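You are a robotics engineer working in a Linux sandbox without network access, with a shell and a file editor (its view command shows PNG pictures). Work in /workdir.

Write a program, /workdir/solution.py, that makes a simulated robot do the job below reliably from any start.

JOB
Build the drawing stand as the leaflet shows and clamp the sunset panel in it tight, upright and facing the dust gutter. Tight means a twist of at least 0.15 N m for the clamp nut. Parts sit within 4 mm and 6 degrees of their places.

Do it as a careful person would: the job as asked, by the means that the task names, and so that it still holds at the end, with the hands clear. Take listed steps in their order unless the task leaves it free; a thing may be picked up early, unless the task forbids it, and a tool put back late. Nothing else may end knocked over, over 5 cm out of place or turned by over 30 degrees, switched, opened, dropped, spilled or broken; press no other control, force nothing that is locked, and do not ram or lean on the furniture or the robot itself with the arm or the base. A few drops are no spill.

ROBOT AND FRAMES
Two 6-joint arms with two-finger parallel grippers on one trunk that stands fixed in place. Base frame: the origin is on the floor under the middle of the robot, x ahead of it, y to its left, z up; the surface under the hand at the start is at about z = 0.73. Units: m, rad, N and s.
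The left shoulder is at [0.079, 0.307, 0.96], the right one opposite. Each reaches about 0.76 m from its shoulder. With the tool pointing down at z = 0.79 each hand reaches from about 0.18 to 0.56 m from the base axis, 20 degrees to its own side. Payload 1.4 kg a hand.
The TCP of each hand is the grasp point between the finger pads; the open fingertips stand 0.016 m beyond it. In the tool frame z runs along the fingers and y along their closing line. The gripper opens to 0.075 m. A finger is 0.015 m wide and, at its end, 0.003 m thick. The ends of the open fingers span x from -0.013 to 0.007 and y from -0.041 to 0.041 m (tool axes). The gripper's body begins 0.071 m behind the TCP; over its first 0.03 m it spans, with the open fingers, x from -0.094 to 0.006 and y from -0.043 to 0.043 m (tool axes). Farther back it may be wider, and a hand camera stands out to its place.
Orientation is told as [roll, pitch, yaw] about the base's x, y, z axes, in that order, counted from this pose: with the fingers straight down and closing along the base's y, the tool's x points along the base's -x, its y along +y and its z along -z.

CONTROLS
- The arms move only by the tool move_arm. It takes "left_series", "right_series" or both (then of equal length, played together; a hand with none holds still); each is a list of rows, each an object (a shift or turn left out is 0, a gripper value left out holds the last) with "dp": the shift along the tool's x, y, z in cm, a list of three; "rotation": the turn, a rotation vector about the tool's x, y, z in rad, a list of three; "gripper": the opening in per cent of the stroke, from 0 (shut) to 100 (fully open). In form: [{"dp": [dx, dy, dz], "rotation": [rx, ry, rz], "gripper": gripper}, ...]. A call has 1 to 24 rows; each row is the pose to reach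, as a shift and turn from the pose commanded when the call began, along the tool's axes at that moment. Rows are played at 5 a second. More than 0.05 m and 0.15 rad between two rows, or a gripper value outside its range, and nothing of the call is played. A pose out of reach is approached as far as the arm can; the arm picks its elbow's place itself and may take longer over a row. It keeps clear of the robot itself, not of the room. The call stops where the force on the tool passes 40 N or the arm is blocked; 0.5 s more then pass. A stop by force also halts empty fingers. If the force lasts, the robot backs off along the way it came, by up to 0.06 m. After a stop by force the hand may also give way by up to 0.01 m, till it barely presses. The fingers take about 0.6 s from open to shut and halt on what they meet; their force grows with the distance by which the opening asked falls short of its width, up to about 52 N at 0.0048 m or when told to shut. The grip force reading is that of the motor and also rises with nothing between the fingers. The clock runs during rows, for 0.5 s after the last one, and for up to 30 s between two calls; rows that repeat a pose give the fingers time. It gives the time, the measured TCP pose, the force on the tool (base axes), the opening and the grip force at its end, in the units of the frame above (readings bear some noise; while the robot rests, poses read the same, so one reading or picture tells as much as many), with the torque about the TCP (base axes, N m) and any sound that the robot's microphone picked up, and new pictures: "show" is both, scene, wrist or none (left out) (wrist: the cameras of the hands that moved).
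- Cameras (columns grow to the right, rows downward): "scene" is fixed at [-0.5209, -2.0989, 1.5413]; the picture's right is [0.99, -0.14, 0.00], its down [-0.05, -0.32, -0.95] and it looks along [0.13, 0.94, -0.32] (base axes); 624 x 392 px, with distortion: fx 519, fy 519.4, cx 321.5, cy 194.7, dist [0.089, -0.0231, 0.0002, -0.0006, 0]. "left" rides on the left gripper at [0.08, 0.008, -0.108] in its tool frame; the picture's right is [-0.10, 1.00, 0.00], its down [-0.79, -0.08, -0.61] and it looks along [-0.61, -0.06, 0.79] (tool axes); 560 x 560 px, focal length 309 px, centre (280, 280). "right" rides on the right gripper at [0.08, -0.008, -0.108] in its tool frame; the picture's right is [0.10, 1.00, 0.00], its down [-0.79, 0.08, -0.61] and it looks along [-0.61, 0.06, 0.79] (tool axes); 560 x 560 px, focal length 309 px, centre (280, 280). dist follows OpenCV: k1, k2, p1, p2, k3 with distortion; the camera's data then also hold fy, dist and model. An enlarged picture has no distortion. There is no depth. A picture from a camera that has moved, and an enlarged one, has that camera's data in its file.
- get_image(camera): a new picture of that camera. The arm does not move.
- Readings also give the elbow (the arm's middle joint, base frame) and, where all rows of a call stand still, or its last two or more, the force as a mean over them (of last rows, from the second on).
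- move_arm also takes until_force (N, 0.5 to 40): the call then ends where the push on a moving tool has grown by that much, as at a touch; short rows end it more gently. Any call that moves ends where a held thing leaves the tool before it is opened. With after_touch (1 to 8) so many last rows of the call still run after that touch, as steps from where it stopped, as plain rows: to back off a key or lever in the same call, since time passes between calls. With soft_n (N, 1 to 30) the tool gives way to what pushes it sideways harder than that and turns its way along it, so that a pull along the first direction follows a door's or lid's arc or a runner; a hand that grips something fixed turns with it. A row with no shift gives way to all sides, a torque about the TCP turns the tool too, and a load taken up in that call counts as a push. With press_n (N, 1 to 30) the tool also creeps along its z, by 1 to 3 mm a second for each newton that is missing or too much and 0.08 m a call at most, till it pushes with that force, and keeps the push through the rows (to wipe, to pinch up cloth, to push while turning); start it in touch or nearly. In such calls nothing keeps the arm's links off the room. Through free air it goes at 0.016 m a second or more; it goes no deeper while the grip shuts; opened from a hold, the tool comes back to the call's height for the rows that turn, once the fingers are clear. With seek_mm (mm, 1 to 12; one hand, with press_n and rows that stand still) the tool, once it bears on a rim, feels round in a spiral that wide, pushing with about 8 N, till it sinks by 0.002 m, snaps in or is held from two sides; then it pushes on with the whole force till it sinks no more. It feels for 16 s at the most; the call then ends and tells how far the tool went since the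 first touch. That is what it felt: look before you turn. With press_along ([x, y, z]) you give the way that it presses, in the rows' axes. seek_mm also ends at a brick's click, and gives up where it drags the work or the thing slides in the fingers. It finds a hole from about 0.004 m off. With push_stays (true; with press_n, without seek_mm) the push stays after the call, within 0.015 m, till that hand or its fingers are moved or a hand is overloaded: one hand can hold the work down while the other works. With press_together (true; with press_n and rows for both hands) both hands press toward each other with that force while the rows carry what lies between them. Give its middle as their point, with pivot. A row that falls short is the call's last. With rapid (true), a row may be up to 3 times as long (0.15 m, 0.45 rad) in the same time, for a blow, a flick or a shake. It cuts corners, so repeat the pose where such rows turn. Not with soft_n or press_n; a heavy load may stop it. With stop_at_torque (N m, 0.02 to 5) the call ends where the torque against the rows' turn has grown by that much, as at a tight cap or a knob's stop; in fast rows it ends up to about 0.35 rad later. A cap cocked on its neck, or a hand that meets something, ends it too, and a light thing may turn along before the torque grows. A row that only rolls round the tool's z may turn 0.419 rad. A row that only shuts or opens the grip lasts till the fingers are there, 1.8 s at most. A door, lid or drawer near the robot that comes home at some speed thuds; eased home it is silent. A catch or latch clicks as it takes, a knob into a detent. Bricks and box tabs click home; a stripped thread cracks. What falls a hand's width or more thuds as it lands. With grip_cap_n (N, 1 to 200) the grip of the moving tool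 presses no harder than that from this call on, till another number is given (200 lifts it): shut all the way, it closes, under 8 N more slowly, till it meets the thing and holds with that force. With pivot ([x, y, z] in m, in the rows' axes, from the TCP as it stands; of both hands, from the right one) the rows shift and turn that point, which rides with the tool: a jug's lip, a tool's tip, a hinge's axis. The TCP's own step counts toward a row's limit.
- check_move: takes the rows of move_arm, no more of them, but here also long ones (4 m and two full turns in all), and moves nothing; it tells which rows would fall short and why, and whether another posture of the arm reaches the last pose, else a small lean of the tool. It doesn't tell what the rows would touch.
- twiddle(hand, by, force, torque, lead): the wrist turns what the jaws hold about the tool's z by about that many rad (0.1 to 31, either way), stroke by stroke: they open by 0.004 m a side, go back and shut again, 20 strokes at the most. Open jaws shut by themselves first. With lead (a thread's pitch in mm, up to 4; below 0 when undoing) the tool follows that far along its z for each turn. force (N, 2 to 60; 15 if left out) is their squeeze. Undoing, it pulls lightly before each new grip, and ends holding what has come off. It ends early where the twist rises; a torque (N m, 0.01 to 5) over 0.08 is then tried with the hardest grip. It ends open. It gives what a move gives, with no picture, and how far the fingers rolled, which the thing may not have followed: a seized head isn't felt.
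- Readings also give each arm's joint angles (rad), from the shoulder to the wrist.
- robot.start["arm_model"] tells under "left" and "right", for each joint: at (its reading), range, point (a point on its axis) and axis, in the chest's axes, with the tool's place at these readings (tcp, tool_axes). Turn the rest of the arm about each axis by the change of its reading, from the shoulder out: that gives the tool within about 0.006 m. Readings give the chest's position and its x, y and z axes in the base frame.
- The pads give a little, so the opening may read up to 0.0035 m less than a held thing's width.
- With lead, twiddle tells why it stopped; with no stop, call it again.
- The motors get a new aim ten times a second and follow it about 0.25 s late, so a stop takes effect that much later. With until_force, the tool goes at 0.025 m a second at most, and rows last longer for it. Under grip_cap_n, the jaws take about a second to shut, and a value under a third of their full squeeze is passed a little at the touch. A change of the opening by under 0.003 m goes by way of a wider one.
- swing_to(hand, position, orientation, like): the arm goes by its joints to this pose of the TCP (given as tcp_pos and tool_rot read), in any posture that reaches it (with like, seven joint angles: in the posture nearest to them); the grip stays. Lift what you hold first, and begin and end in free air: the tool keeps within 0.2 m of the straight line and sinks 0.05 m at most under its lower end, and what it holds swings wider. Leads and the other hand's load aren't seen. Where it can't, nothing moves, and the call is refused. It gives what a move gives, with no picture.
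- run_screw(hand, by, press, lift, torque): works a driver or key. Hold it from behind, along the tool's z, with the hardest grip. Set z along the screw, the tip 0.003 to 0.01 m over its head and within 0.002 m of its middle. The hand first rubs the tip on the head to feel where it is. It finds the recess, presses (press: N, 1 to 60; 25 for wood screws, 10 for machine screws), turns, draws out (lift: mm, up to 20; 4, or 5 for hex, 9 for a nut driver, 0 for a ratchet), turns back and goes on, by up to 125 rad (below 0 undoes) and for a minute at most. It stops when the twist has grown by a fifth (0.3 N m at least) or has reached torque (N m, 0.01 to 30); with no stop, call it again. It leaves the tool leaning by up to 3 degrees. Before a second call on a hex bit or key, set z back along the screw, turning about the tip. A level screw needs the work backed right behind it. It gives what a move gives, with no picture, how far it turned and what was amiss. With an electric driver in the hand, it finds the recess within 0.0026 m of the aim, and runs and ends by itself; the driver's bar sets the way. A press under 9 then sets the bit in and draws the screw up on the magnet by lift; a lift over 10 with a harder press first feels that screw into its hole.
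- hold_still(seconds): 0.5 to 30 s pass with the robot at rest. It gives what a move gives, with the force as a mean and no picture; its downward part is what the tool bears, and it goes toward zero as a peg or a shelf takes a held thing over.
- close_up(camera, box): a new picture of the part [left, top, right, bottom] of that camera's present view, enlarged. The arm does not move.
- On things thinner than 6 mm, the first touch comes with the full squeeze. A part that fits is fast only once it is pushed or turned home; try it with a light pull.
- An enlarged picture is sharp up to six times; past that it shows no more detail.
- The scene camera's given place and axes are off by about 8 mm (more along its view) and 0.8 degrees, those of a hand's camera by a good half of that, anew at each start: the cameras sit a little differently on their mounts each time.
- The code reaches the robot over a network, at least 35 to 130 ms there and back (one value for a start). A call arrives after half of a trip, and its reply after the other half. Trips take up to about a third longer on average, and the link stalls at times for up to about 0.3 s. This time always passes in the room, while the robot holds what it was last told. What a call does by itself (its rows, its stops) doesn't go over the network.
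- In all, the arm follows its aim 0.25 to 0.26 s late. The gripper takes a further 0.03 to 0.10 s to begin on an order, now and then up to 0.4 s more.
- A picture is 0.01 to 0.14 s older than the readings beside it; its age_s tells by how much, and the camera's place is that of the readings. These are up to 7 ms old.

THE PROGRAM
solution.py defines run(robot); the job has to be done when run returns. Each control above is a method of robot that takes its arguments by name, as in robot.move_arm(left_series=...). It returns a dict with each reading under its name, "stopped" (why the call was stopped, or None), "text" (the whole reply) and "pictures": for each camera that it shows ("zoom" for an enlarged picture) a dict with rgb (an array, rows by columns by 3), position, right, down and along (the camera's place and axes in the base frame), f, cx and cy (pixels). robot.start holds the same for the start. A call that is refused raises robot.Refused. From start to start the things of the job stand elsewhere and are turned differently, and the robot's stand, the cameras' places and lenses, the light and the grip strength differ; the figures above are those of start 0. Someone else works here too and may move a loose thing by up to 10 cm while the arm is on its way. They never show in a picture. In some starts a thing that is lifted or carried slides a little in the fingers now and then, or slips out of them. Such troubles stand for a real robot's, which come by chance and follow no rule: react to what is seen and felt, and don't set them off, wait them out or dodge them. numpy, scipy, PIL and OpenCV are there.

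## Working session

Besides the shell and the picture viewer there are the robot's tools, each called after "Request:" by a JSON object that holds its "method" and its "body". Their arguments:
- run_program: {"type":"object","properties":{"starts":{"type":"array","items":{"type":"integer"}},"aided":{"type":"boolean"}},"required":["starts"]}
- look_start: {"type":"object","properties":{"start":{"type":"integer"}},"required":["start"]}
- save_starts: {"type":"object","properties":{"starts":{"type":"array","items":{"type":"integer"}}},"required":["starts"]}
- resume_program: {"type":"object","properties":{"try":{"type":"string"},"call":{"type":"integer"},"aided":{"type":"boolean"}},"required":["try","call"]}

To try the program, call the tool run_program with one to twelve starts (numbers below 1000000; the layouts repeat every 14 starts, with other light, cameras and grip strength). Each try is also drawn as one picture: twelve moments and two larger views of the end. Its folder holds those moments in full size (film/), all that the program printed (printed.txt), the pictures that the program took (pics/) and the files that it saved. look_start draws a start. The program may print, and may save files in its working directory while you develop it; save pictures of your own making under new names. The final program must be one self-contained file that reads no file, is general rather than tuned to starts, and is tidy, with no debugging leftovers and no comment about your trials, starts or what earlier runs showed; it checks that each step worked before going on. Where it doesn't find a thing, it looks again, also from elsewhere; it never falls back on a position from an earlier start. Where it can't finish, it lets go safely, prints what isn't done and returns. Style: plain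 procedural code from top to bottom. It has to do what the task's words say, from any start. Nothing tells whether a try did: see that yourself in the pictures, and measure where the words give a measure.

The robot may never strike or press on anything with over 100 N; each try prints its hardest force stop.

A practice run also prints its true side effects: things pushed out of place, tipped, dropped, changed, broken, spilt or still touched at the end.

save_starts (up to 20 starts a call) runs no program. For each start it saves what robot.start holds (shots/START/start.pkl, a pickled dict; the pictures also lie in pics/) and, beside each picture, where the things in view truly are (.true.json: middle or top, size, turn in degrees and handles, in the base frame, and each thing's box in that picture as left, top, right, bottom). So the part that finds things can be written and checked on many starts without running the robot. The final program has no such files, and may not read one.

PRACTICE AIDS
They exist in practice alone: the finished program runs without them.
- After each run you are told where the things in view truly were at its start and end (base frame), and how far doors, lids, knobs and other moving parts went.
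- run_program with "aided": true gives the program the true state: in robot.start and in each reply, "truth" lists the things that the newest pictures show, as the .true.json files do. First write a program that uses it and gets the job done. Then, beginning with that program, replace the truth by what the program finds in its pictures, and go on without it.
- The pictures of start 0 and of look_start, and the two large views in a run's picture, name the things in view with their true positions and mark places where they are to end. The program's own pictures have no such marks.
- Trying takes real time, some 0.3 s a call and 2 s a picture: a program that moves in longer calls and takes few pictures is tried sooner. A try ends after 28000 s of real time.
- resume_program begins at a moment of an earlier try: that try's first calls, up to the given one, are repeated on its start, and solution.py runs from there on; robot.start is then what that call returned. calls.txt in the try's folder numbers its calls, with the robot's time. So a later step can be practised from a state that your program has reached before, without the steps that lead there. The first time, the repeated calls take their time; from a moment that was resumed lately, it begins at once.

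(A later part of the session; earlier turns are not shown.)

```bash
cd /workdir && cat src/p6z_find.py
```

```text
# ---------------------------------------------------------------- finding things

WORK_AREA = np.array([[0.17, 0.8], [-0.7, 0.62]])
# Colour bands: from and to which share of a thing's height, and there the least and the most of its tints
# over those of the surroundings. The panel shows blue sea below and purple sky above.
WOOD = [(0.14, 0.86, (0.3, 0.1), (2.5, 1.3))]
COLOURS = {"gutter": [(0.14, 0.86, (-0.8, -0.8), (0.05, -0.04))], "nut": [(0.14, 0.86, (0.3, 0.45), (5, 5))],
           "board": [(0.14, 0.86, (-0.5, -0.5), (0.5, 0.5))],
           "panel": [(0.3, 0.38, (-2, -2), (-0.1, 0)), (0.8, 0.95, (-0.25, -0.7), (0.45, -0.02))]}
# Things that are set out with their front towards the worker: the least cosine of their turn away from that.
FACING = {"board": 0.9, "panel": 0.0}
# Wood shows its edges best, and a thing that is known no longer misleads the search for the next.
SEARCH_ORDER = ("base", "board", "ledge", "post 1", "post 2", "rail", "block", "panel", "clamp", "gutter", "nut")
# Postures of the left arm that show the table; the right arm takes their mirror images.
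SURVEY = np.array([[-0.7, -0.15, -0.05, 1.42, 0, -0.5], [-0.3, 0.35, -0.15, 1.25, -0.15, 1.3],
                   [-0.35, 0.28, 0.08, 0.7, -0.7, 0.7], [-0.55, 0.4, -0.7, 1.42, 0.15, -0.4],
                   [0.2, 0.35, -0.65, 1.42, 0, 0.1], [0.3, -0.2, 0.15, 1.42, 0, 0]])
# Turns that change a thing's looks only a little.
LOOKALIKES = {"clamp": (PI / 2, PI, -PI / 2), "ledge": (PI,)}


def tipped(thing, angle):
    """A thing's poses on level ground when it is tipped by this angle from how it rests; a long one only rolls."""
    resting = RESTING.get(thing.kind, np.eye(4))
    if angle == 0:
        return resting[None]
    poses = np.array([turn(axis, way * angle) @ resting for axis in (X, Y) for way in (1, -1)])
    heights = corners(thing, poses)[..., 2]
    return (shift(z=-heights.min(1)) @ poses)[np.ptp(heights, axis=1) < 0.07]


def lean_of(thing, T):
    """How far a thing at T is tipped from how it rests."""
    up = RESTING.get(thing.kind, np.eye(4))[2, :3]
    return math.acos(np.clip(((T @ SYMMETRIES[thing.kind])[:, 2, :3] @ up).max(), -1, 1))


def has_tumbled(thing):
    return lean_of(thing, place_of(thing)) > 0.95 and np.ptp(corners(thing)[:, 2]) < 0.07


def rested(w, thing, poses):
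    """Poses on the table, raised where they lie on the drawing board and tilted where they lie across its edge."""
    board = w.things["board"]
    if board.pose is None:
        return poses if thing is board else shift(z=0.008) @ poses
    local = inv(board.pose) @ poses
    outward = np.array([[0, -1, 0], [1, 0, 0], [-1, 0, 0]])
    beyond = corners(thing, local) @ outward.T - [0, 0.37, 0.37]
    side = beyond.mean(1).argmax(1)
    beyond = beyond[np.arange(len(poses)), :, side]
    near, far, step = beyond.min(1), beyond.max(1), BOARD_Z - TABLE_Z
    angle = np.where((near < 0) & (near + far > 0), np.arctan2(step, far), 0)
    edge = frame(outward[side] * [0.37, 0, 0])
    tilt = twist(np.c_[0 * local[:, :3, 3], angle[:, None] * np.cross([0, 0, 1], outward[side])])
    return board.pose @ shift(z=step * (near < 0)) @ edge @ tilt @ inv(edge) @ local


def slots(w):
    """The two poses in which the panel can stand in its block."""
    return w.things["block"].pose @ SYMMETRIES["block"] @ RESTING["panel"]


def plain_edges(form, lying):
    """The edge samples of a shape in a resting pose that can be seen from most sides."""
    eyes = inv(turn(Z, np.arange(8) * PI / 4 + 0.3) @ shift(0.4, 0, 0.5)) @ lying
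    hidden = [hidden_by(apply(T, form.edges[:, :3]), T, form.boxes, -0.0001) for T in eyes]
    return form.edges[(np.mean(hidden, 0) < 0.3) & (form.edges[:, 6] == 0)]


def pose_distance(thing, A, B):
    """About how far the ends of a thing lie apart in two poses, minding that it may be symmetric."""
    lever = np.r_[np.ptp(thing.shape.bounds, axis=1) / 2, 1]
    return np.min([norm((A - B @ same) * lever, axis=(-1, -2)) for same in SYMMETRIES[thing.kind]], 0)


def mark_open_ground(w, view, level):
    """Note the pixels of a view that show the work area and nothing known above a level, and the edge pixels among them."""
    camera, board = camera_pose(view.hand), w.things["board"]
    blockers = sight_blockers(w, view.hand, board) + ([] if board.pose is None else [(inv(camera) @ board.pose, NEIGHBOURS)])
    grid = np.stack(np.meshgrid(*[np.arange(3.5, view.size, 8)] * 2), -1)
    spots = on_level(view, camera, grid.reshape(-1, 2), level)
    free = in_sight(view, apply(inv(camera), spots), blockers) & (box_distance(spots[:, :2], WORK_AREA[None]) < 0.15)
    view.free = cv2.resize(free.reshape(grid.shape[:2]).astype(np.uint8), (view.size, view.size)) > 0
    view.free_edges = view.edge_pixels[view.free[pixel_of(view, view.edge_pixels[:, 0])]]


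def on_level(view, camera, uv, height):
    """Where the rays through picture points come down to this height."""
    rays = np.insert((uv - view.centre) / view.f, 2, 1, -1) @ camera[:3, :3].T
    return camera[:3, 3] + rays * (camera[2, 3] - height) / np.maximum(-rays[..., 2:], 0.01)


def edge_support(view, camera, edges, poses, blur):
    """How well edge samples, at each of these poses in the room, lie on edges that run their way and not across it."""
    uv, normals = edge_normals(view, inv(camera) @ poses, edges[:, :3], edges[:, 3:6])
    pixels, sector = pixel_of(view, uv), sector_of(normals)
    seen = (abs(uv - view.size / 2) < view.size / 2 - 2).all(-1) & view.free[pixels]
    along, across = (1 / (1 + (view.distance[(k % DIRECTIONS, *pixels)] / (4 * blur)) ** 2) for k in (sector, sector + DIRECTIONS // 2))
    return ((along - 0.35 * across) * seen).sum(-1) / (seen.sum(-1) + 0.25 * len(edges))


def possible(w, thing, places):
    """Which of these places on the table can be the thing's. The nuts beside the other kit belong to that."""
    allowed = (box_distance(places[:, :2, 3], WORK_AREA[None]) < 0) & (places[:, 0, 1] > FACING.get(thing.kind, -2))
    if thing.kind == "nut" and is_known(w.things["board"]):
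        allowed &= apply(inv(w.things["board"].pose), places[:, :3, 3])[:, 0] > -0.3
    return allowed


def guesses(w, view, thing, lying, count):
    """Likely resting poses of a thing in one view, with their support.

    Edge samples of the thing are laid on edge pixels at random, and the best of these poses are improved.
    """
    camera, edges = camera_pose(view.hand), plain_edges(thing.shape, lying)
    points, along = apply(lying, edges[:, :3]), edges[:, 3:6] @ lying[:3, :3].T
    sample = w.random.choice(np.flatnonzero(abs(along[:, 2]) < 0.3), count)
    heights = points[sample, 2, None, None] + (TABLE_Z if thing.kind == "board" else BOARD_Z - 0.003)
    spots = on_level(view, camera, w.random.choice(view.free_edges, count), heights)
    way = spots[:, 1] - spots[:, 0]
    yaw = np.arctan2(way[:, 1], way[:, 0]) - np.arctan2(along[sample, 1], along[sample, 0]) + PI * w.random.integers(2, size=count)
    places = shift(*spots[:, 0, :2].T, TABLE_Z) @ turn(Z, yaw) @ shift(*-points[sample, :2].T)
    places = places[possible(w, thing, places)]
    size = norm(np.ptp(thing.shape.bounds, axis=1))
    for blur, keep, samples in ((4, 30, 36), (3, 14, 50), (2, 6, 70), (1.5, 3, 100)):
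        if len(places) == 0:
            return []
        poses = rested(w, thing, places @ lying)
        support = edge_support(view, camera, w.random.permutation(edges)[:samples], poses, blur)
        ranked, best = np.argsort(-support)[:400], []
        while len(ranked) and len(best) < keep:
            best.append(ranked[0])
            ranked = ranked[pose_distance(thing, poses[ranked], poses[ranked[0]]) > 0.012]
        x, y, swing = w.random.normal(size=(3, 40, len(best))) * np.linspace(0, 1.5 * blur * MM, 40)[:, None]
        places = (places[best] @ shift(x, y) @ turn(Z, 2 * swing / size)).reshape(-1, 4, 4)
    return list(zip(support[best], poses[best]))


def colour_fits(w, view, thing, T):
    """Whether a thing at T has the right colours in a view."""
    blockers, bounds, verdicts = sight_blockers(w, view.hand, thing), thing.shape.bounds, []
    for bottom, top, low, high in COLOURS.get(thing.kind, WOOD):
        inside = bounds[:, 0] + w.random.uniform([0.14, 0.14, bottom], [0.86, 0.86, top], (80, 3)) * np.ptp(bounds, axis=1)
        points = apply(inv(camera_pose(view.hand)) @ T, inside)
        points = points[in_sight(view, points, blockers)]
        if len(points) >= 8:
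            colours = tints(view.picture["rgb"][pixel_of(view, project(view, points))]) - view.tint
            verdicts.append(((colours > low) & (colours < high)).all(1).mean() > 0.4)
    return any(verdicts) and all(verdicts)


def overlap(w, thing, T):
    """Which share of a thing at T would lie inside the other parts. All of it counts if it reaches deep into the table."""
    points = apply(T, w.random.uniform(*thing.shape.bounds.T, (400, 3)))
    points = points[box_distance(apply(inv(T), points), thing.shape.boxes) < 0.001]
    parts = solids(w, [thing.name, "board", "panel", "block"])[2:]
    inside = sum((box_distance(apply(inv(place), points), boxes) < 0).mean() for place, boxes in parts)
    return min(inside + (corners(thing, T)[:, 2].min() < TABLE_Z - 0.016), 1)


def explained(fit):
    """How many edge samples a fit matches beyond chance. That tells apart the poses which have the same outline."""
    return (fit.merit - 0.27) * fit.count


def lookalikes(thing, T):
    """The poses, turned about the middle of its body, in which a thing looks much as it does at T."""
    turns = [turn(Z, angle) for angle in LOOKALIKES.get(thing.kind, ())]
    turns += [*turn(X, [PI / 2, PI, -PI / 2]), *turn(Y, PI) @ turn(X, [0, PI / 2, -PI / 2])] if thing.fell else []
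    centre = shift(z=min(thing.shape.bounds[2].mean(), 0.011))
    poses = [T @ centre @ turned @ inv(centre) for turned in turns]
    return [shift(z=corners(thing, T)[:, 2].min() - corners(thing, pose)[:, 2].min()) @ pose for pose in poses]


def evidence(w, thing, views):
    """Follow a guess through the views, the first being the one that it came from.

    Tells how well they bear it out, and how much of them it explains.
    """
    totals, coloured = np.zeros(2), []
    for view in views:
        recall(w, view.postures)
        fit = fit_thing(w, view, thing)
        if fit and fit.count >= 25:
            totals += (fit.merit - 0.42) * min(fit.count / 80, 1) if thing.fell else witness(thing, fit), explained(fit)
            if fit.share > 0.55 and fit.support > 0.25 and fit.surprise < 30:
                learn(w, fit)
                coloured.append(colour_fits(w, view, thing, place_of(thing)))
        if totals[0] <= 0 or not coloured:
            return 0, 0
    if thing.kind != "board":
        totals *= np.interp(overlap(w, thing, place_of(thing)), (0.1, 0.5), (1, 0.2))
    return totals * min(2 * np.mean(coloured), 1)


def likely_poses(w, view, thing):
    """Guesses at a thing in one view. One that has fallen may have tumbled, also onto the base or into its seat."""
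    lyings, likely = list(tipped(thing, 0)), []
    if thing.fell:
        lyings += [shift(z=w.random.uniform(0.01, 0.03)) @ lyings[0], *tipped(thing, PI / 2), tipped(thing, PI)[0]]
        likely += [(0.5, place_of(parent_of(w, thing)) @ JOINTS[thing.name].seat)]
    mark_open_ground(w, view, BOARD_Z + 0.025 * thing.fell)
    for lying in lyings if len(view.free_edges) else []:
        likely += guesses(w, view, thing, lying, 3000)
    if thing.kind == "panel" and is_known(w.things["block"]):
        slotted = slots(w) @ turn(X, w.random.uniform(-0.06, 0.06))
        likely += [(0.9, T) for T in slotted[possible(w, thing, slotted)]]
    return [(support, T, view) for support, T in likely if colour_fits(w, view, thing, T)]


def find(w, thing, views, least):
    """Search the views for a thing that rests on the table or the board. Gives the weight of the evidence.

    If no place has more for it than `least`, all stays as it was.
    """
    unchanged = snapshot(w)
    thing.pose, thing.carrier, found, tried = None, None, [], []
    before, postures = snapshot(w), [hand.joints for hand in w.hands]
    for view in views:
        recall(w, view.postures)
        found += likely_poses(w, view, thing)
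    doubt, tilt = 0.008 if known(w) else 0.04, 0.001 if thing.kind in ("board", "block") else 0.06
    if thing.fell:
        found, tilt = [guess for guess in found if overlap(w, thing, guess[1]) < 0.6], 0.15

    def try_out(T, view, tilt):
        roll_back(w, before)
        assume(w, thing, None, T, [doubt, doubt, 0.05 * tilt + 0.0003, tilt, tilt, 0.06])
        weight, detail = evidence(w, thing, sorted(views, key=lambda v: (v is not view, v.hand is not view.hand)))
        return SimpleNamespace(weight=weight, detail=detail, state=snapshot(w), guess=T, view=view, pose=thing.pose)

    for _, T, view in sorted(found, key=lambda guess: -guess[0]):
        if len(tried) < 10 + 20 * thing.fell and sum(pose_distance(thing, T, trial.guess) < 0.015 for trial in tried) < 2:
            tried.append(try_out(T, view, tilt))
    alike = sorted(tried, key=lambda trial: -trial.weight)[:1]
    alike += [try_out(T, trial.view, 0.06) for trial in alike for T in lookalikes(thing, trial.pose)]
    weight = max((trial.weight for trial in alike), default=0)
    roll_back(w, max(alike, key=lambda trial: trial.detail).state if weight > least else unchanged)
    recall(w, postures)
    return weight if weight > least else None


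def lies_otherwise(w, hand, thing):
    """Whether a close look from above shows another side of a thing on top than was thought."""
    view, before, details = take_view(w, hand), snapshot(w), []
    poses = [thing.pose] + [T for T in lookalikes(thing, thing.pose) if abs(lean_of(thing, T) - lean_of(thing, thing.pose)) > 1]
    for T in poses:
        assume(w, thing, None, T, ROUGHLY)
        fit = fit_thing(w, view, thing)
        details.append(explained(fit) * fit.merit if fit and fit.merit > 0.5 else 0)
    roll_back(w, before)
    if max(details) <= 1.15 * details[0]:
        return False
    assume(w, thing, None, poses[np.argmax(details)], ROUGHLY)
    follow_things(w, view, [thing.name])
    return True


def look_around(w, spread):
    """Pictures of the whole work area from above all that stands on it, each with the fits of the known things."""
    for hand in w.hands:
        park(w, other_hand(w, hand))
        for posture in [] if held_by(w, hand) else SURVEY * [hand.side, 1, 1, 1, hand.side, hand.side]:
            options = posture + w.random.normal(size=(40, 6)) * np.linspace(spread, 0.35, 40)[:, None]
            options = np.clip(options, JOINT_LOW + 0.11, JOINT_HIGH - 0.11)
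            balls = arm_balls(hand, true_angles(hand, options), STROKE)
            above = ((balls[..., 2] - balls[..., 3] > 0.94) & (balls[..., 0] < 0.55)).all(1)
            for joints in options[above & (clearance(w, hand, options) > 0.02)][:1]:
                travel(w, hand, joints, STROKE)
                view = take_view(w, hand)
                if not hand.sees_fingers:
                    hand.sees_fingers = follow_fingers(w, view)
                fits = follow_things(w, view)
                view.weights = {name: min(witness(w.things[name], fit), fit.good) for name, fit in fits.items()}
                yield view


def survey(w):
    """Look round, from new places each time, until every loose thing has been seen where it is."""
    unsure = [w.things[name] for name in SEARCH_ORDER if w.things[name].carrier is None]
    for spread in (0.05 * bool(known(w)), 0.2, 0.2, 0.3):
        views = list(look_around(w, spread))
        weights = {t.name: sum(view.weights.get(t.name, 0) for view in views) for t in unsure}
        for thing in unsure + unsure:
            if weights[thing.name] < 0.8:
                weights[thing.name] = find(w, thing, views, max(weights[thing.name] + 0.1, 0.3)) or weights[thing.name]
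        unsure = [thing for thing in unsure if weights[thing.name] < 0.3 or thing.trust < 0]
        if not unsure:
            return
    missing = [thing.name for thing in unsure if thing.trust <= 0]
    if missing:
        raise Failed("cannot find the " + " and the ".join(missing))
```

Request:
{"method": "run_program", "body": {"starts": [57,58,60,62,63,65,66,67]}}

```text
start 57: the program ran to its end; ended at 972 s after 523 calls; force stops 0; side effects: none; picture: runs/055_start57/film.png
truly, at the start (base frame, m): stand base middle [0.349, 0.023, 0.759], turned -19.0 degrees; stand post middle [0.417, -0.225, 0.748], turned 180.0 degrees; stand post middle [0.473, -0.225, 0.748], turned 180.0 degrees; head rail middle [0.26, -0.277, 0.753], turned 66.0 degrees; grooved ledge middle [0.457, 0.285, 0.751], turned -70.0 degrees; dust gutter middle [0.324, 0.285, 0.74], turned -67.0 degrees; sunset panel middle [0.609, -0.175, 0.829], turned -90.0 degrees; panel clamp middle [0.568, 0.24, 0.75], turned 57.0 degrees; clamp nut middle [0.622, -0.422, 0.737], turned 62.0 degrees; slotted block middle [0.607, -0.175, 0.753], turned -90.0 degrees; drawing board middle [0.632, 0.025, 0.734], turned -90.0 degrees
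truly, at the end (base frame, m): stand base middle [0.315, -0.1, 0.752], turned -90.0 degrees; stand post middle [0.355, -0.17, 0.835], turned -91.0 degrees; stand post middle [0.355, -0.03, 0.835], turned -91.0 degrees; head rail middle [0.355, -0.1, 0.934], turned -90.0 degrees; grooved ledge middle [0.327, -0.1, 0.772], turned -90.0 degrees; dust gutter middle [0.279, -0.099, 0.765], turned 90.0 degrees; sunset panel middle [0.337, -0.098, 0.85], turned -90.0 degrees; panel clamp middle [0.347, -0.099, 0.931], turned -90.0 degrees; clamp nut middle [0.355, -0.1, 0.949], turned 94.0 degrees; press nut middle [0.435, 0.45, 0.737], turned -90.0 degrees; rammer middle [0.502, 0.433, 0.756], turned -90.0 degrees; press nut middle [0.435, 0.52, 0.737], turned -90.0 degrees; rammer middle [0.502, 0.485, 0.756], turned -90.0 degrees; rammer middle [0.502, 0.537, 0.756], turned -90.0 degrees; rammer middle [0.548, 0.459, 0.756], turned -90.0 degrees; rammer holder middle [0.525, 0.485, 0.74], turned -90.0 degrees
The stand is built and the panel is clamped; the nut took 0.40 N m.

start 58: the program ran to its end; ended at 1087 s after 579 calls; force stops 0; side effects: none; picture: runs/055_start58/film.png
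truly, at the start (base frame, m): stand base middle [0.433, 0.075, 0.761], turned 81.0 degrees; stand post middle [0.419, -0.185, 0.748], turned 180.0 degrees; stand post middle [0.475, -0.185, 0.748], turned 180.0 degrees; head rail middle [0.613, -0.32, 0.761], turned -30.0 degrees; grooved ledge middle [0.604, 0.166, 0.751], turned -70.0 degrees; dust gutter middle [0.547, 0.378, 0.749], turned -25.0 degrees; sunset panel middle [0.611, -0.135, 0.829], turned -90.0 degrees; panel clamp middle [0.38, 0.277, 0.746], turned 112.0 degrees; clamp nut middle [0.339, -0.134, 0.737], turned 119.0 degrees; slotted block middle [0.609, -0.135, 0.753], turned -90.0 degrees; drawing board middle [0.634, 0.065, 0.734], turned -90.0 degrees
truly, at the end (base frame, m): stand base middle [0.317, -0.097, 0.752], turned -91.0 degrees; stand post middle [0.355, -0.168, 0.835], turned -92.0 degrees; stand post middle [0.359, -0.028, 0.835], turned -92.0 degrees; head rail middle [0.357, -0.098, 0.933], turned 88.0 degrees; grooved ledge middle [0.329, -0.097, 0.772], turned -92.0 degrees; dust gutter middle [0.281, -0.095, 0.765], turned -91.0 degrees; sunset panel middle [0.339, -0.099, 0.85], turned -92.0 degrees; panel clamp middle [0.35, -0.097, 0.931], turned -93.0 degrees; clamp nut middle [0.357, -0.098, 0.949], turned -14.0 degrees; press nut middle [0.435, 0.5, 0.737], turned -90.0 degrees; rammer middle [0.502, 0.483, 0.756], turned -90.0 degrees; press nut middle [0.435, 0.57, 0.737], turned -90.0 degrees; rammer middle [0.502, 0.535, 0.756], turned -90.0 degrees; rammer middle [0.502, 0.587, 0.756], turned -90.0 degrees; rammer holder middle [0.525, 0.535, 0.74], turned -90.0 degrees
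The stand is built and the panel is clamped; the nut took 0.35 N m.

start 60: the program ran to its end; ended at 1430 s after 762 calls; force stops 0; side effects: none; picture: runs/055_start60/film.png
truly, at the start (base frame, m): stand base middle [0.354, 0.014, 0.76], turned -39.0 degrees; stand post middle [0.417, -0.238, 0.748], turned -178.0 degrees; stand post middle [0.473, -0.236, 0.748], turned -178.0 degrees; head rail middle [0.645, -0.397, 0.759], turned -38.0 degrees; grooved ledge middle [0.352, 0.265, 0.75], turned -50.0 degrees; dust gutter middle [0.474, 0.275, 0.749], turned -88.0 degrees; sunset panel middle [0.607, -0.18, 0.829], turned -88.0 degrees; panel clamp middle [0.552, 0.324, 0.75], turned 161.0 degrees; clamp nut middle [0.621, -0.024, 0.746], turned -118.0 degrees; slotted block middle [0.605, -0.18, 0.753], turned -88.0 degrees; drawing board middle [0.621, 0.021, 0.734], turned -88.0 degrees
truly, at the end (base frame, m): stand base middle [0.312, -0.098, 0.752], turned -86.0 degrees; stand post middle [0.357, -0.164, 0.835], turned -87.0 degrees; stand post middle [0.347, -0.025, 0.835], turned -88.0 degrees; head rail middle [0.352, -0.094, 0.933], turned 94.0 degrees; grooved ledge middle [0.324, -0.097, 0.772], turned -86.0 degrees; dust gutter middle [0.277, -0.101, 0.765], turned -86.0 degrees; sunset panel middle [0.334, -0.098, 0.85], turned -86.0 degrees; panel clamp middle [0.344, -0.094, 0.931], turned -87.0 degrees; clamp nut middle [0.352, -0.094, 0.949], turned -87.0 degrees; press nut middle [0.435, 0.5, 0.737], turned -90.0 degrees; rammer middle [0.502, 0.483, 0.756], turned -90.0 degrees; rammer middle [0.502, 0.535, 0.756], turned -90.0 degrees; press nut middle [0.435, 0.57, 0.737], turned -90.0 degrees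; rammer middle [0.548, 0.509, 0.756], turned -90.0 degrees; rammer middle [0.502, 0.587, 0.756], turned -90.0 degrees; rammer holder middle [0.525, 0.535, 0.74], turned -90.0 degrees
Trouble: the fingers missed the gutter
Trouble: the gutter slipped out of the fingers
Trouble: no hand can bring the gutter from where it is to the stand
Trouble: the gutter slipped out of the fingers
Trouble: the panel has swung down in the fingers
Trouble: the left arm did not get there (it fell short)
Trouble: the nut slipped out of the fingers
The stand is built and the panel is clamped; the nut took 0.33 N m.

start 62: the program ran to its end; ended at 1127 s after 599 calls; force stops 0; side effects: none; picture: runs/055_start62/film.png
truly, at the start (base frame, m): stand base middle [0.344, -0.092, 0.76], turned 6.0 degrees; stand post middle [0.379, -0.329, 0.748], turned 177.0 degrees; stand post middle [0.435, -0.332, 0.748], turned 177.0 degrees; head rail middle [0.491, -0.335, 0.762], turned -93.0 degrees; grooved ledge middle [0.547, -0.016, 0.751], turned -78.0 degrees; dust gutter middle [0.31, 0.127, 0.744], turned -121.0 degrees; sunset panel middle [0.573, -0.29, 0.829], turned -93.0 degrees; panel clamp middle [0.495, 0.254, 0.75], turned 20.0 degrees; clamp nut middle [0.648, -0.433, 0.746], turned 121.0 degrees; slotted block middle [0.571, -0.289, 0.753], turned -93.0 degrees; drawing board middle [0.607, -0.091, 0.734], turned -93.0 degrees
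truly, at the end (base frame, m): stand base middle [0.291, -0.103, 0.752], turned -94.0 degrees; stand post middle [0.335, -0.036, 0.835], turned -95.0 degrees; stand post middle [0.326, -0.175, 0.835], turned -94.0 degrees; head rail middle [0.331, -0.105, 0.933], turned -94.0 degrees; grooved ledge middle [0.303, -0.104, 0.772], turned -94.0 degrees; sunset panel middle [0.312, -0.106, 0.85], turned -94.0 degrees; panel clamp middle [0.323, -0.104, 0.931], turned -94.0 degrees; clamp nut middle [0.331, -0.105, 0.949], turned 54.0 degrees; press nut middle [0.435, 0.35, 0.737], turned -90.0 degrees; press nut middle [0.435, 0.42, 0.737], turned -90.0 degrees; rammer middle [0.502, 0.385, 0.756], turned -90.0 degrees; rammer middle [0.502, 0.333, 0.756], turned -90.0 degrees; rammer middle [0.502, 0.437, 0.756], turned -90.0 degrees; rammer middle [0.548, 0.359, 0.756], turned -90.0 degrees; rammer holder middle [0.525, 0.385, 0.74], turned -90.0 degrees; rammer middle [0.548, 0.411, 0.756], turned -90.0 degrees
The stand is built and the panel is clamped; the nut took 0.38 N m.

start 63: the program ran to its end; ended at 1078 s after 582 calls; force stops 0; side effects: none; picture: runs/055_start63/film.png
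truly, at the start (base frame, m): stand base middle [0.351, 0.027, 0.759], turned 47.0 degrees; stand post middle [0.417, -0.225, 0.748], turned -180.0 degrees; stand post middle [0.473, -0.225, 0.748], turned -180.0 degrees; head rail middle [0.529, -0.225, 0.762], turned -90.0 degrees; grooved ledge middle [0.408, 0.335, 0.751], turned 102.0 degrees; dust gutter middle [0.563, 0.075, 0.749], turned -83.0 degrees; sunset panel middle [0.609, -0.175, 0.829], turned -90.0 degrees; panel clamp middle [0.509, 0.321, 0.75], turned -75.0 degrees; clamp nut middle [0.661, -0.395, 0.737], turned -137.0 degrees; drawing board middle [0.632, 0.025, 0.734], turned -90.0 degrees; rammer middle [0.502, 0.433, 0.756], turned -90.0 degrees; press nut middle [0.435, 0.45, 0.737], turned -90.0 degrees
truly, at the end (base frame, m): stand base middle [0.317, -0.096, 0.752], turned -91.0 degrees; stand post middle [0.355, -0.167, 0.835], turned -93.0 degrees; stand post middle [0.359, -0.027, 0.835], turned -93.0 degrees; head rail middle [0.357, -0.097, 0.933], turned -92.0 degrees; grooved ledge middle [0.329, -0.096, 0.772], turned -92.0 degrees; dust gutter middle [0.282, -0.095, 0.765], turned -91.0 degrees; sunset panel middle [0.339, -0.094, 0.85], turned -92.0 degrees; panel clamp middle [0.349, -0.096, 0.931], turned -92.0 degrees; clamp nut middle [0.357, -0.097, 0.949], turned -52.0 degrees; press nut middle [0.435, 0.45, 0.737], turned -90.0 degrees; rammer middle [0.502, 0.433, 0.756], turned -90.0 degrees; press nut middle [0.435, 0.52, 0.737], turned -90.0 degrees; rammer middle [0.502, 0.485, 0.756], turned -90.0 degrees; rammer middle [0.502, 0.537, 0.756], turned -90.0 degrees; rammer middle [0.548, 0.459, 0.756], turned -90.0 degrees; rammer holder middle [0.525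, 0.485, 0.74], turned -90.0 degrees
The stand is built and the panel is clamped; the nut took 0.36 N m.

start 65: the program ran to its end; ended at 463 s after 220 calls; force stops 0; side effects: none; picture: runs/055_start65/film.png
truly, at the start (base frame, m): stand base middle [0.417, 0.059, 0.76], turned -176.0 degrees; stand post middle [0.462, -0.186, 0.748], turned -180.0 degrees; stand post middle [0.518, -0.186, 0.748], turned -180.0 degrees; head rail middle [0.629, -0.323, 0.761], turned 36.0 degrees; grooved ledge middle [0.416, 0.253, 0.749], turned 53.0 degrees; dust gutter middle [0.556, 0.279, 0.749], turned 107.0 degrees; sunset panel middle [0.654, -0.136, 0.829], turned -90.0 degrees; panel clamp middle [0.463, 0.398, 0.75], turned 138.0 degrees; clamp nut middle [0.499, -0.304, 0.746], turned 127.0 degrees; slotted block middle [0.652, -0.136, 0.753], turned -90.0 degrees
truly, at the end (base frame, m): stand base middle [0.417, 0.059, 0.76], turned -176.0 degrees; stand post middle [0.462, -0.186, 0.748], turned -180.0 degrees; stand post middle [0.518, -0.186, 0.748], turned -180.0 degrees; head rail middle [0.629, -0.323, 0.761], turned 36.0 degrees; grooved ledge middle [0.416, 0.253, 0.749], turned 53.0 degrees; dust gutter middle [0.556, 0.279, 0.749], turned 107.0 degrees; sunset panel middle [0.654, -0.136, 0.829], turned -90.0 degrees; panel clamp middle [0.463, 0.398, 0.75], turned 138.0 degrees; clamp nut middle [0.499, -0.304, 0.746], turned 127.0 degrees; press nut middle [0.485, 0.5, 0.737], turned -90.0 degrees; rammer middle [0.552, 0.483, 0.756], turned -90.0 degrees; press nut middle [0.485, 0.57, 0.737], turned -90.0 degrees; rammer middle [0.552, 0.535, 0.756], turned -90.0 degrees
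Trouble: cannot find the ledge and the post 2 and the rail and the block and the panel and the clamp and the gutter and the nut
Trouble: the right arm did not get there (it fell short)
Trouble: the right arm did not get there (it fell short)
Trouble: the right arm did not get there (it fell short)
Trouble: the right arm did not get there (it fell short)
Trouble: the right arm did not get there (it fell short)
Trouble: the right arm did not get there (it fell short)
Trouble: the right arm did not get there (it fell short)
Trouble: the right arm did not get there (it fell short)
Not done: the post 1 is not in its place; the post 2 is not in its place; the ledge is not in its place; the gutter is not in its place; the rail is not in its place; the panel is not in its place; the clamp is not in its place; the nut is not in its place; the nut is not tight.

start 66: the program ran to its end; ended at 1103 s after 602 calls; force stops 0; side effects: none; picture: runs/055_start66/film.png
truly, at the start (base frame, m): stand base middle [0.432, 0.056, 0.761], turned 174.0 degrees; stand post middle [0.467, -0.175, 0.748], turned -180.0 degrees; stand post middle [0.523, -0.175, 0.748], turned -180.0 degrees; head rail middle [0.652, -0.334, 0.759], turned -46.0 degrees; grooved ledge middle [0.426, 0.393, 0.75], turned -130.0 degrees; dust gutter middle [0.545, 0.335, 0.749], turned -90.0 degrees; sunset panel middle [0.659, -0.125, 0.829], turned -90.0 degrees; panel clamp middle [0.672, 0.154, 0.75], turned 159.0 degrees; clamp nut middle [0.387, -0.079, 0.737], turned -166.0 degrees; slotted block middle [0.657, -0.125, 0.753], turned -90.0 degrees
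truly, at the end (base frame, m): stand base middle [0.33, -0.097, 0.752], turned -90.0 degrees; stand post middle [0.369, -0.167, 0.835], turned -91.0 degrees; stand post middle [0.371, -0.027, 0.835], turned -92.0 degrees; head rail middle [0.37, -0.097, 0.933], turned 89.0 degrees; grooved ledge middle [0.342, -0.098, 0.772], turned -91.0 degrees; dust gutter middle [0.296, -0.097, 0.765], turned -90.0 degrees; sunset panel middle [0.352, -0.099, 0.85], turned -91.0 degrees; panel clamp middle [0.362, -0.097, 0.931], turned -91.0 degrees; clamp nut middle [0.37, -0.097, 0.949], turned -66.0 degrees; press nut middle [0.485, 0.5, 0.737], turned -90.0 degrees; rammer middle [0.552, 0.483, 0.756], turned -90.0 degrees; press nut middle [0.485, 0.57, 0.737], turned -90.0 degrees; rammer middle [0.552, 0.535, 0.756], turned -90.0 degrees
The stand is built and the panel is clamped; the nut took 0.41 N m.

start 67: the program ran to its end; ended at 928 s after 500 calls; force stops 0; side effects: none; picture: runs/055_start67/film.png
truly, at the start (base frame, m): stand base middle [0.433, 0.035, 0.761], turned 179.0 degrees; stand post middle [0.417, -0.275, 0.748], turned -180.0 degrees; stand post middle [0.473, -0.275, 0.748], turned -180.0 degrees; head rail middle [0.529, -0.275, 0.762], turned -90.0 degrees; grooved ledge middle [0.34, 0.257, 0.748], turned 0.0 degrees; dust gutter middle [0.559, 0.247, 0.749], turned 105.0 degrees; sunset panel middle [0.609, -0.225, 0.829], turned -90.0 degrees; panel clamp middle [0.328, 0.158, 0.741], turned 40.0 degrees; clamp nut middle [0.512, -0.494, 0.737], turned 98.0 degrees; slotted block middle [0.607, -0.225, 0.753], turned -90.0 degrees; drawing board middle [0.632, -0.025, 0.734], turned -90.0 degrees
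truly, at the end (base frame, m): stand base middle [0.315, -0.097, 0.752], turned -88.0 degrees; stand post middle [0.358, -0.166, 0.835], turned -88.0 degrees; stand post middle [0.352, -0.026, 0.835], turned -89.0 degrees; head rail middle [0.355, -0.096, 0.933], turned -88.0 degrees; grooved ledge middle [0.327, -0.097, 0.772], turned -88.0 degrees; dust gutter middle [0.281, -0.098, 0.765], turned -88.0 degrees; sunset panel middle [0.337, -0.094, 0.85], turned -88.0 degrees; panel clamp middle [0.347, -0.097, 0.931], turned -88.0 degrees; clamp nut middle [0.355, -0.096, 0.949], turned 162.0 degrees; press nut middle [0.435, 0.4, 0.737], turned -90.0 degrees; press nut middle [0.435, 0.47, 0.737], turned -90.0 degrees; rammer middle [0.502, 0.383, 0.756], turned -90.0 degrees; rammer middle [0.502, 0.435, 0.756], turned -90.0 degrees; rammer middle [0.502, 0.487, 0.756], turned -90.0 degrees; rammer middle [0.548, 0.409, 0.756], turned -90.0 degrees; rammer holder middle [0.525, 0.435, 0.74], turned -90.0 degrees
The stand is built and the panel is clamped; the nut took 0.36 N m.
```

```bash
cd /workdir; cut -c1-260 runs/055_start65/dev.txt | head -150
```

```text
0 CHECKPOINT 0 real 0s
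0 STEP ['post 1'] base 0.0 post 1 0.0 post 2 0.0 ledge 0.0 gutter 0.0 rail 0.0 panel 0.0 clamp 0.0 nut 0.0 block 0.0 board 0.0
1  mv r7 p[ 278.6 -381.  1067.7] F[1.  0.5 1.3] M[-0.03, 0.01, -0.04] w74.9 g0   
2  mv l4 p[ 241.2  117.6 1088.8] F[-0.3 -0.9 -1.5] M[-0.06, 0.03, -0.02] w74.9 g0   
3 LOOK l f309
4  mv l12 p[427.5 204.6 975.5] F[-3.7  0.8 -2.6] M[0.0, -0.01, 0.04] w74.9 g0   
5 LOOK l f309
6  mv l7 p[427.   76.2 973.2] F[ 1.5 -0.5  0.3] M[0.03, 0.02, -0.03] w74.9 g0   
7 LOOK l f309
8  mv l10 p[ 412.1   93.  1097.3] F[-3.3  2.4 -2.9] M[0.0, -0.03, -0.04] w74.9 g0   
9 LOOK l f309
10  mv l8 p[ 444.8  382.7 1100.2] F[-0.3 -0.3 -1.3] M[0.01, 0.0, -0.02] w74.9 g0   
11 LOOK l f309
12  mv l5 p[ 267.8  363.  1048.3] F[1.6 0.8 1. ] M[-0.02, -0.04, -0.01] w74.9 g0   
13 LOOK l f309
14  mv l3 p[ 277.3  378.5 1070.7] F[ 0.8 -0.6  1.8] M[0.02, 0.04, 0.05] w74.9 g0   
15  mv r7 p[ 240.9 -121.1 1090.4] F[-0.3  0.  -1.4] M[0.03, -0.07, 0.01] w74.9 g0   
16 LOOK r f309
17  mv r12 p[ 427.3 -205.   975. ] F[-1.8 -0.4 -0.3] M[-0.04, 0.03, -0.05] w74.9 g0   
18 LOOK r f309
19  mv r7 p[425.8 -75.9 974.1] F[3.5 0.3 0.8] M[-0.03, -0.01, 0.0] w74.9 g0   
20 LOOK r f309
21  mv r10 p[ 412.3  -93.3 1099.6] F[-2.8 -2.9 -3.4] M[0.01, 0.0, -0.01] w74.9 g0   
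22 LOOK r f309
23  mv r8 p[ 445.3 -382.8 1104.6] F[-3.   1.  -3.1] M[0.02, -0.01, -0.03] w74.9 g0   
24 LOOK r f309
25  mv r5 p[ 265.2 -366.  1046.6] F[0.6 0.3 1. ] M[0.0, 0.01, -0.02] w74.9 g0   
26 LOOK r f309
26 FIND base least 0.30 2.55 (array([417.8,  58.6, 739.9]), -176)
26 FIND board least 0.30 0.85 (array([ 184.4, -345.5,  730. ]), -90)
26 FIND ledge least 0.30 None False
26 FIND post 1 least 0.30 1.11 (array([ 460.9, -187.5,  751. ]), 180)
26 FIND post 2 least 0.30 None False
26 FIND rail least 0.30 None False
26 FIND block least 0.30 None False
26 FIND panel least 0.30 None False
26 FIND clamp least 0.30 None False
26 FIND gutter least 0.30 None False
26 FIND nut least 0.30 None False
26 FIND ledge least 0.30 None False
26 FIND post 2 least 0.30 None False
26 FIND rail least 0.30 None False
26 FIND block least 0.30 None False
26 FIND panel least 0.30 None False
26 FIND clamp least 0.30 None False
26 FIND gutter least 0.30 None False
26 FIND nut least 0.30 None False
27  mv r3 p[ 277.5 -379.7 1070.4] F[1.1 0.3 1. ] M[0.01, 0.04, 0.05] w74.9 g0   
28  mv l8 p[ 170.6  104.4 1109.6] F[-0.6  0.1 -2. ] M[-0.02, -0.07, -0.02] w74.9 g0   
29 LOOK l f309 base 84,88/0/293 board 76,66/1/30 post1 78,46/1/146
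30  mv l12 p[342.7 335.1 957.9] F[-0.9  0.1  0.2] M[0.0, 0.0, 0.02] w74.9 g0   
31 LOOK l f309 base 86,92/1/160 post1 80,60/0/45 !board 71,13/1/42
32  mv l12 p[ 321.8  -48.3 1099.3] F[ 2.4 -1.2  1.5] M[0.08, 0.04, -0.02] w74.9 g0   
33 LOOK l f309 board 100,96/1/64
34  mv l16 p[ 438.4   54.3 1061.1] F[ 0.8 -1.1  0.9] M[-0.06, 0.02, -0.03] w74.9 g0   
35 LOOK l f309 base 95,92/1/110
36  mv l10 p[ 366.7  376.5 1198.4] F[-1.  -0.5 -2.3] M[-0.01, -0.04, -0.01] w74.9 g0   
37 LOOK l f309
38  mv l4 p[ 331.5  378.5 1109.5] F[3.  0.4 2.6] M[0.04, 0.01, 0.03] w74.9 g0   
39 LOOK l f309 base 81,91/0/99
40  mv l3 p[ 278.1  380.5 1068.6] F[1.3 1.3 2.4] M[0.01, 0.07, 0.01] w74.9 g0   
41  mv r9 p[ 272.3  -79.5 1137.9] F[-0.6 -0.7 -1.8] M[0.05, -0.07, 0.02] w74.9 g0   
42 LOOK r f309 base 91,88/1/257 post1 82,50/1/151
43  mv r15 p[ 479.3 -331.3 1106.6] F[-2.4  0.1 -2.6] M[0.05, 0.05, -0.04] w74.9 g0   
44 LOOK r f309 base 84,85/1/134 post1 75,59/4/148
45  mv r8 p[435.3 -76.7 983.8] F[1.4 0.3 1.3] M[-0.03, 0.01, -0.01] w74.9 g0   
46 LOOK r f309 base 97,95/0/215
47  mv r10 p[ 358.4  -51.8 1138.7] F[-0.8 -0.1 -1.6] M[0.04, -0.03, 0.05] w74.9 g0   
48 LOOK r f309 base 92,94/0/168 post1 82,65/1/56
49  mv r10 p[ 450.8 -429.6 1042.8] F[1.9 0.3 1.5] M[0.02, -0.02, -0.01] w74.9 g0   
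50 LOOK r f309
51  mv r5 p[ 318.  -317.6 1000.9] F[ 2.2 -1.   1.2] M[0.02, 0.0, 0.02] w74.9 g0   
52 LOOK r f309 base 82,91/1/151 post1 84,57/4/150
52 FIND ledge least 0.30 None False
52 FIND post 2 least 0.30 None False
52 FIND rail least 0.30 None False
52 FIND block least 0.30 None False
52 FIND panel least 0.30 None False
52 FIND clamp least 0.30 None False
52 FIND gutter least 0.30 None False
52 FIND nut least 0.30 None False
52 FIND ledge least 0.30 None False
52 FIND post 2 least 0.30 None False
52 FIND rail least 0.30 None False
52 FIND block least 0.30 None False
52 FIND panel least 0.30 None False
52 FIND clamp least 0.30 None False
52 FIND gutter least 0.30 None False
52 FIND nut least 0.30 None False
53  mv r4 p[ 277.5 -377.2 1068.8] F[0.6 0.2 2.4] M[0.07, 0.01, -0.03] w74.9 g0   
54  mv l11 p[ 163.8   23.8 1152.6] F[-1.7  0.7 -2.8] M[0.02, 0.03, 0.04] w74.9 g0   
55 LOOK l f309 post1 81,54/0/147 board 100,84/1/35 base 100,87/0/32
56  mv l11 p[ 404.   262.9 1093.6] F[ 2.9 -0.4  0. ] M[-0.03, 0.06, 0.05] w74.9 g0   
57 LOOK l f309 base 87,89/1/256 post1 84,59/1/139
58  mv l12 p[ 259.   -57.  1085.2] F[ 2.4 -0.8  2. ] M[0.04, 0.0, 0.0] w74.9 g0   
59 LOOK l f309
60  mv l16 p[ 385.5   87.5 1162.2] F[-2.4  1.3 -3.4] M[-0.03, -0.08, -0.06] w74.9 g0   
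61 LOOK l f309
62  mv l7 p[ 400.   349.1 1230.8] F[-1.4 -0.5 -2.3] M[0.01, -0.01, 0.05] w74.9 g0   
63 LOOK l f309
64  mv l10 p[ 343.3  325.  1001.8] F[-0.1  0.7  0.4] M[-0.02, -0.03, -0.04] w74.9 g0   
65 LOOK l f309 base 81,89/1/124
66  mv l3 p[ 279.6  381.9 1070.2] F[1.7 1.  0.8] M[0.02, -0.05, 0.03] w74.9 g0   
67  mv r10 p[ 308.9  -68.4 1210. ] F[ 0.6 -0.6  0.4] M[-0.05, 0.04, -0.02] w74.9 g0   
68 LOOK r f309 base 98,92/1/52
69  mv r16 p[ 418.3 -376.6  970.6] F[ 0.5 -0.3  1.7] M[0.01, -0.02, -0.03] w74.9 g0   
70 LOOK r f309 base 83,83/1/206 post1 82,55/1/139 !board 76,14/5/46
71  mv r11 p[ 291.3  -37.1 1125.3] F[1.8 0.4 1.3] M[-0.03, 0.01, -0.01] w74.9 g0   
72 LOOK r f309
73  mv r17 p[ 392.7 -115.7 1136.9] F[-2.7 -1.6 -3.1] M[0.02, 0.0, 0.05] w74.9 g0   
74 LOOK r f309 post1 90,67/3/141 base 92,94/2/106
75  mv r8 p[ 437.6 -393.7 1241.7] F[-0.1 -0.5 -0.6] M[0.0, -0.03, -0.02] w74.9 g0   
76 LOOK r f309
77  mv r9 p[ 266.3 -352.4 1021.1] F[ 2.2 -0.6  1. ] M[0.05, 0.03, 0.0] w74.9 g0   
78 LOOK r f309 post1 83,50/1/90 board 100,96/4/81
78 FIND ledge least 0.30 None False
78 FIND post 2 least 0.30 None False
78 FIND rail least 0.30 None False
78 FIND block least 0.30 None False
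78 FIND panel least 0.30 None False
78 FIND clamp least 0.30 None False
78 FIND gutter least 0.30 None False
78 FIND nut least 0.30 None False
78 FIND ledge least 0.30 None False
78 FIND post 2 least 0.30 None False
78 FIND rail least 0.30 None False
78 FIND block least 0.30 None False
78 FIND panel least 0.30 None False
78 FIND clamp least 0.30 None False
78 FIND gutter least 0.30 None False
78 FIND nut least 0.30 None False
79  mv r5 p[ 275.2 -381.1 1069.4] F[1.3 0.5 2.1] M[-0.01, 0.05, 0.02] w74.9 g0   
80  mv l8 p[ 356.3  127.4 1109. ] F[-2.1  3.2 -2.8] M[-0.04, 0.05, 0.01] w74.9 g0   
81 LOOK l f309 post1 85,62/1/145 base 87,90/0/136
82  mv l14 p[ 457.9  214.1 1202.4] F[-1.6  0.7 -0.4] M[-0.03, 0.0, 0.02] w74.9 g0   
83 LOOK l f309 base 97,95/0/275 post1 91,68/0/93
84  mv l10 p[ 331.9  212.7 1002.2] F[ 2.  -0.1  1.9] M[0.06, 0.03, -0.04] w74.9 g0   
85 LOOK l f309 base 98,95/1/244 post1 80,55/0/135 board 88,68/4/110
86  mv l12 p[ 216.6   85.8 1294.6] F[ 0.5  0.5 -3.4] M[-0.05, -0.03, -0.05] w74.9 g0   
87 LOOK l f309
88  mv l6 p[ 399.7   64.3 1348.6] F[ 1.2 -0.6  3.4] M[0.02, 0.04, -0.03] w74.9 g0   
89 LOOK l f309
90  mv l11 p[ 366.7  323.9 1208.9] F[ 0.8 -1.1  1.5] M[-0.02, -0.05, -0.04] w74.9 g0   
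91 LOOK l f309
92  mv l7 p[ 274.3  382.4 1067.5] F[2.  0.5 0.9] M[0.03, 0.02, 0.01] w74.9 g0   
93  mv r8 p[ 181.4 -101.4 1113.5] F[ 0.8  0.1 -0.6] M[0.01, 0.03, 0.04] w74.9 g0   
94 LOOK r f309 base 85,86/1/293 post1 83,48/0/140
95  mv r16 p[ 449.5 -164.  1186.1] F[-2.6  0.9 -1.5] M[-0.04, 0.05, -0.07] w74.9 g0   
96 LOOK r f309 base 87,88/1/271
97  mv r12 p[ 407.9  -16.2 1104.6] F[ 1.8 -1.1  1.4] M[-0.01, 0.01, -0.05] w74.9 g0   
```

```bash
cd /workdir && grep -v FIND runs/055_start65/dev.txt | cut -c1-220 | sed -n 105,175p; grep "FIND board" runs/055_start65/dev.txt; cd dev; OMP_NUM_THREADS=1 python ov.py 055_start65 3 5 7 9 11 13 16 18 20 22 24 26 -c 4 -s 480 -raw
```

```text
103  mv r9 p[ 303.1 -346.5  985.1] F[ 4.4  0.3 -0.1] M[0.04, -0.01, 0.0] w74.9 g0   
104 LOOK r f309 post1 70,58/1/71 board 90,81/2/60
104 PRINT Trouble: cannot find the ledge and the post 2 and the rail and the block and the panel and the clamp and the gutter and the nut
104    at attempt > next_move > next_move > survey
105  mv r6 p[ 276.9 -379.6 1070.3] F[1.1 0.5 1.5] M[-0.03, 0.0, 0.05] w74.9 g0   
106  mv l7 p[ 266.8  127.8 1115.2] F[-1.7  1.5 -2.4] M[-0.01, 0.0, -0.01] w74.9 g0   
107 LOOK l f309 base 87,90/0/263 post1 84,56/0/147
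108  mv l13 p[ 413.9  105.6 1032.9] F[ 0.7 -0.8  1.1] M[0.04, 0.06, 0.04] w74.9 g0   
109 LOOK l f309 base 95,97/0/206 post1 79,59/0/139 board 86,71/1/87
110  mv l7 p[ 415.2  -47.1 1070.5] F[-3.6  2.4 -1.3] M[0.03, 0.0, 0.03] w74.9 g0   
111 LOOK l f309 board 100,96/0/59
112  mv l12 p[ 436.5  103.1 1150.9] F[ 2.5 -1.5  1.2] M[0.0, -0.01, -0.07] w74.9 g0   
113 LOOK l f309
114  mv l8 p[ 466.9  424.7 1104.6] F[-3.9 -1.  -2.8] M[0.03, -0.05, 0.03] w74.9 g0   
115 LOOK l f309
116  mv l5 p[ 278.8  377.4 1064.8] F[1.6 0.2 1.2] M[0.01, -0.05, -0.05] w74.9 g0   
117 LOOK l f309 base 73,86/0/80
118  mv l2 p[ 276.1  379.4 1068.9] F[ 0.4 -0.6  1.5] M[0.0, 0.03, -0.02] w74.9 g0   
119  mv r8 p[ 238.  -104.3 1087.4] F[-1.6 -2.  -2.9] M[0.02, -0.05, 0.03] w74.9 g0   
120 LOOK r f309 base 86,88/0/293 post1 75,36/0/140
121  mv r11 p[ 419.4 -215.1  959.7] F[-1.  -1.1  0.1] M[0.0, 0.0, -0.04] w74.9 g0   
122 LOOK r f309 base 84,85/0/236 post1 76,73/1/135 board 94,40/4/35
123  mv r8 p[427.5 -49.6 972.5] F[ 2.4 -0.4  1.3] M[-0.06, -0.01, -0.04] w74.9 g0   
124 LOOK r f309 base 97,96/1/180
125  mv r11 p[ 428.2  -83.  1108.7] F[-1.4 -2.  -3.9] M[0.05, 0.01, 0.06] w74.9 g0   
126 LOOK r f309 base 94,94/1/112
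127  mv r7 p[ 467.8 -349.1 1084.8] F[ 1.7 -0.2  1.5] M[0.0, 0.0, -0.03] w74.9 g0   
128 LOOK r f309 post1 81,30/1/44
129  mv r6 p[ 250.8 -355.9 1070.2] F[0.3 0.2 1.3] M[0.0, 0.04, 0.01] w74.9 g0   
130 LOOK r f309 post1 80,54/1/152 board 73,83/3/53
131  mv r2 p[ 276.1 -378.7 1070.1] F[ 1.1 -1.8  2.2] M[-0.02, 0.04, 0.03] w74.9 g0   
132  mv l8 p[ 289.2  101.6 1212.1] F[ 2.1 -0.1  2.5] M[0.06, 0.02, -0.02] w74.9 g0   
133 LOOK l f309 base 96,83/0/29
134  mv l16 p[ 430.5  195.  1024.9] F[0.1 0.2 1.1] M[-0.02, -0.01, 0.01] w74.9 g0   
135 LOOK l f309 base 93,93/1/249 post1 86,67/0/129
136  mv l11 p[ 348.2   40.4 1133.6] F[ 1.5 -0.1  1.6] M[0.08, 0.01, 0.03] w74.9 g0   
137 LOOK l f309 board 100,96/1/77
138  mv l14 p[ 439.5  289.8 1309. ] F[-1.5 -0.1 -3.9] M[-0.03, -0.06, 0.0] w74.9 g0   
139 LOOK l f309
140  mv l9 p[ 425.3  392.  1039.1] F[-1.1  0.2  0.4] M[0.06, 0.0, 0.01] w74.9 g0   
141 LOOK l f309 base 84,92/1/90
142  mv l6 p[ 228.2  439.9 1162.5] F[-0.1 -0.2  0.2] M[0.0, 0.02, 0.04] w74.9 g0   
143 LOOK l f309
144  mv l4 p[ 278.3  379.6 1072.3] F[-0.8  0.3  0.3] M[0.0, 0.03, -0.02] w74.9 g0   
145  mv r9 p[ 248.4  -90.9 1197.2] F[1.3 0.6 0.9] M[-0.03, -0.02, -0.02] w74.9 g0   
146 LOOK r f309 base 88,90/1/246 post1 83,54/1/84
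147  mv r11 p[ 465.8 -302.2 1009.5] F[-3.3 -0.5 -1.2] M[0.0, -0.02, -0.04] w74.9 g0   
148 LOOK r f309 base 79,83/1/221 post1 85,59/2/145
149  mv r9 p[ 427.8    9.2 1062. ] F[-0.1  0.   0.1] M[-0.01, -0.04, -0.01] w74.9 g0   
150 LOOK r f309
151  mv r11 p[ 454.4  -37.5 1186.9] F[-3.2 -1.8 -3.8] M[-0.01, -0.07, 0.03] w74.9 g0   
152 LOOK r f309
153  mv r10 p[ 463.8 -395.5 1118.3] F[ 4.7 -0.1  1.6] M[0.02, 0.01, -0.05] w74.9 g0   
154 LOOK r f309
155  mv r8 p[ 251.  -274.3  983.7] F[-0.5 -0.5 -0.5] M[0.02, 0.01, 0.02] w74.9 g0   
156 LOOK r f309 base 85,90/1/263 post1 77,55/2/110 !board 71,18/1/71
157  mv r6 p[ 276.7 -379.1 1069.8] F[-0.6  1.8 -2.2] M[0.05, -0.01, -0.03] w74.9 g0   
158  mv l6 p[ 324.4  215.3 1197.3] F[-1.3  0.6 -2.5] M[-0.03, -0.03, -0.06] w74.9 g0   
159 LOOK l f309
160  mv l14 p[ 390.4  176.4 1062. ] F[ 0.9 -0.3  1.8] M[0.03, 0.12, 0.01] w74.9 g0   
161 LOOK l f309 base 89,94/1/278 post1 82,53/0/139 board 80,52/1/50
162  mv l7 p[ 398.2  -23.3 1080.2] F[-2.9  1.  -1.8] M[-0.01, -0.05, 0.01] w74.9 g0   
163 LOOK l f309 board 100,96/1/76
164  mv l12 p[ 378.3   33.3 1059.4] F[-4.1  1.5 -3.2] M[-0.06, -0.02, -0.02] w74.9 g0   
165 LOOK l f309 base 100,98/1/163 post1 82,56/0/146 board 100,93/0/34
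166  mv l11 p[ 445.4  459.2 1153.8] F[-3.  -0.3 -3.4] M[-0.04, -0.04, 0.02] w74.9 g0   
167 LOOK l f309
168  mv l8 p[ 176.2  461.2 1008.7] F[2.6 0.  0.8] M[-0.04, 0.0, 0.0] w74.9 g0   
169 LOOK l f309
170  mv l7 p[ 277.9  382.3 1069.1] F[-0.5  1.2 -0.9] M[0.03, 0.06, -0.01] w74.9 g0   
171  mv r8 p[ 214.4 -123.1  976. ] F[-0.1  0.8  0.3] M[-0.03, 0.05, 0.04] w74.9 g0   
26 FIND board least 0.30 0.85 (array([ 184.4, -345.5,  730. ]), -90)
```

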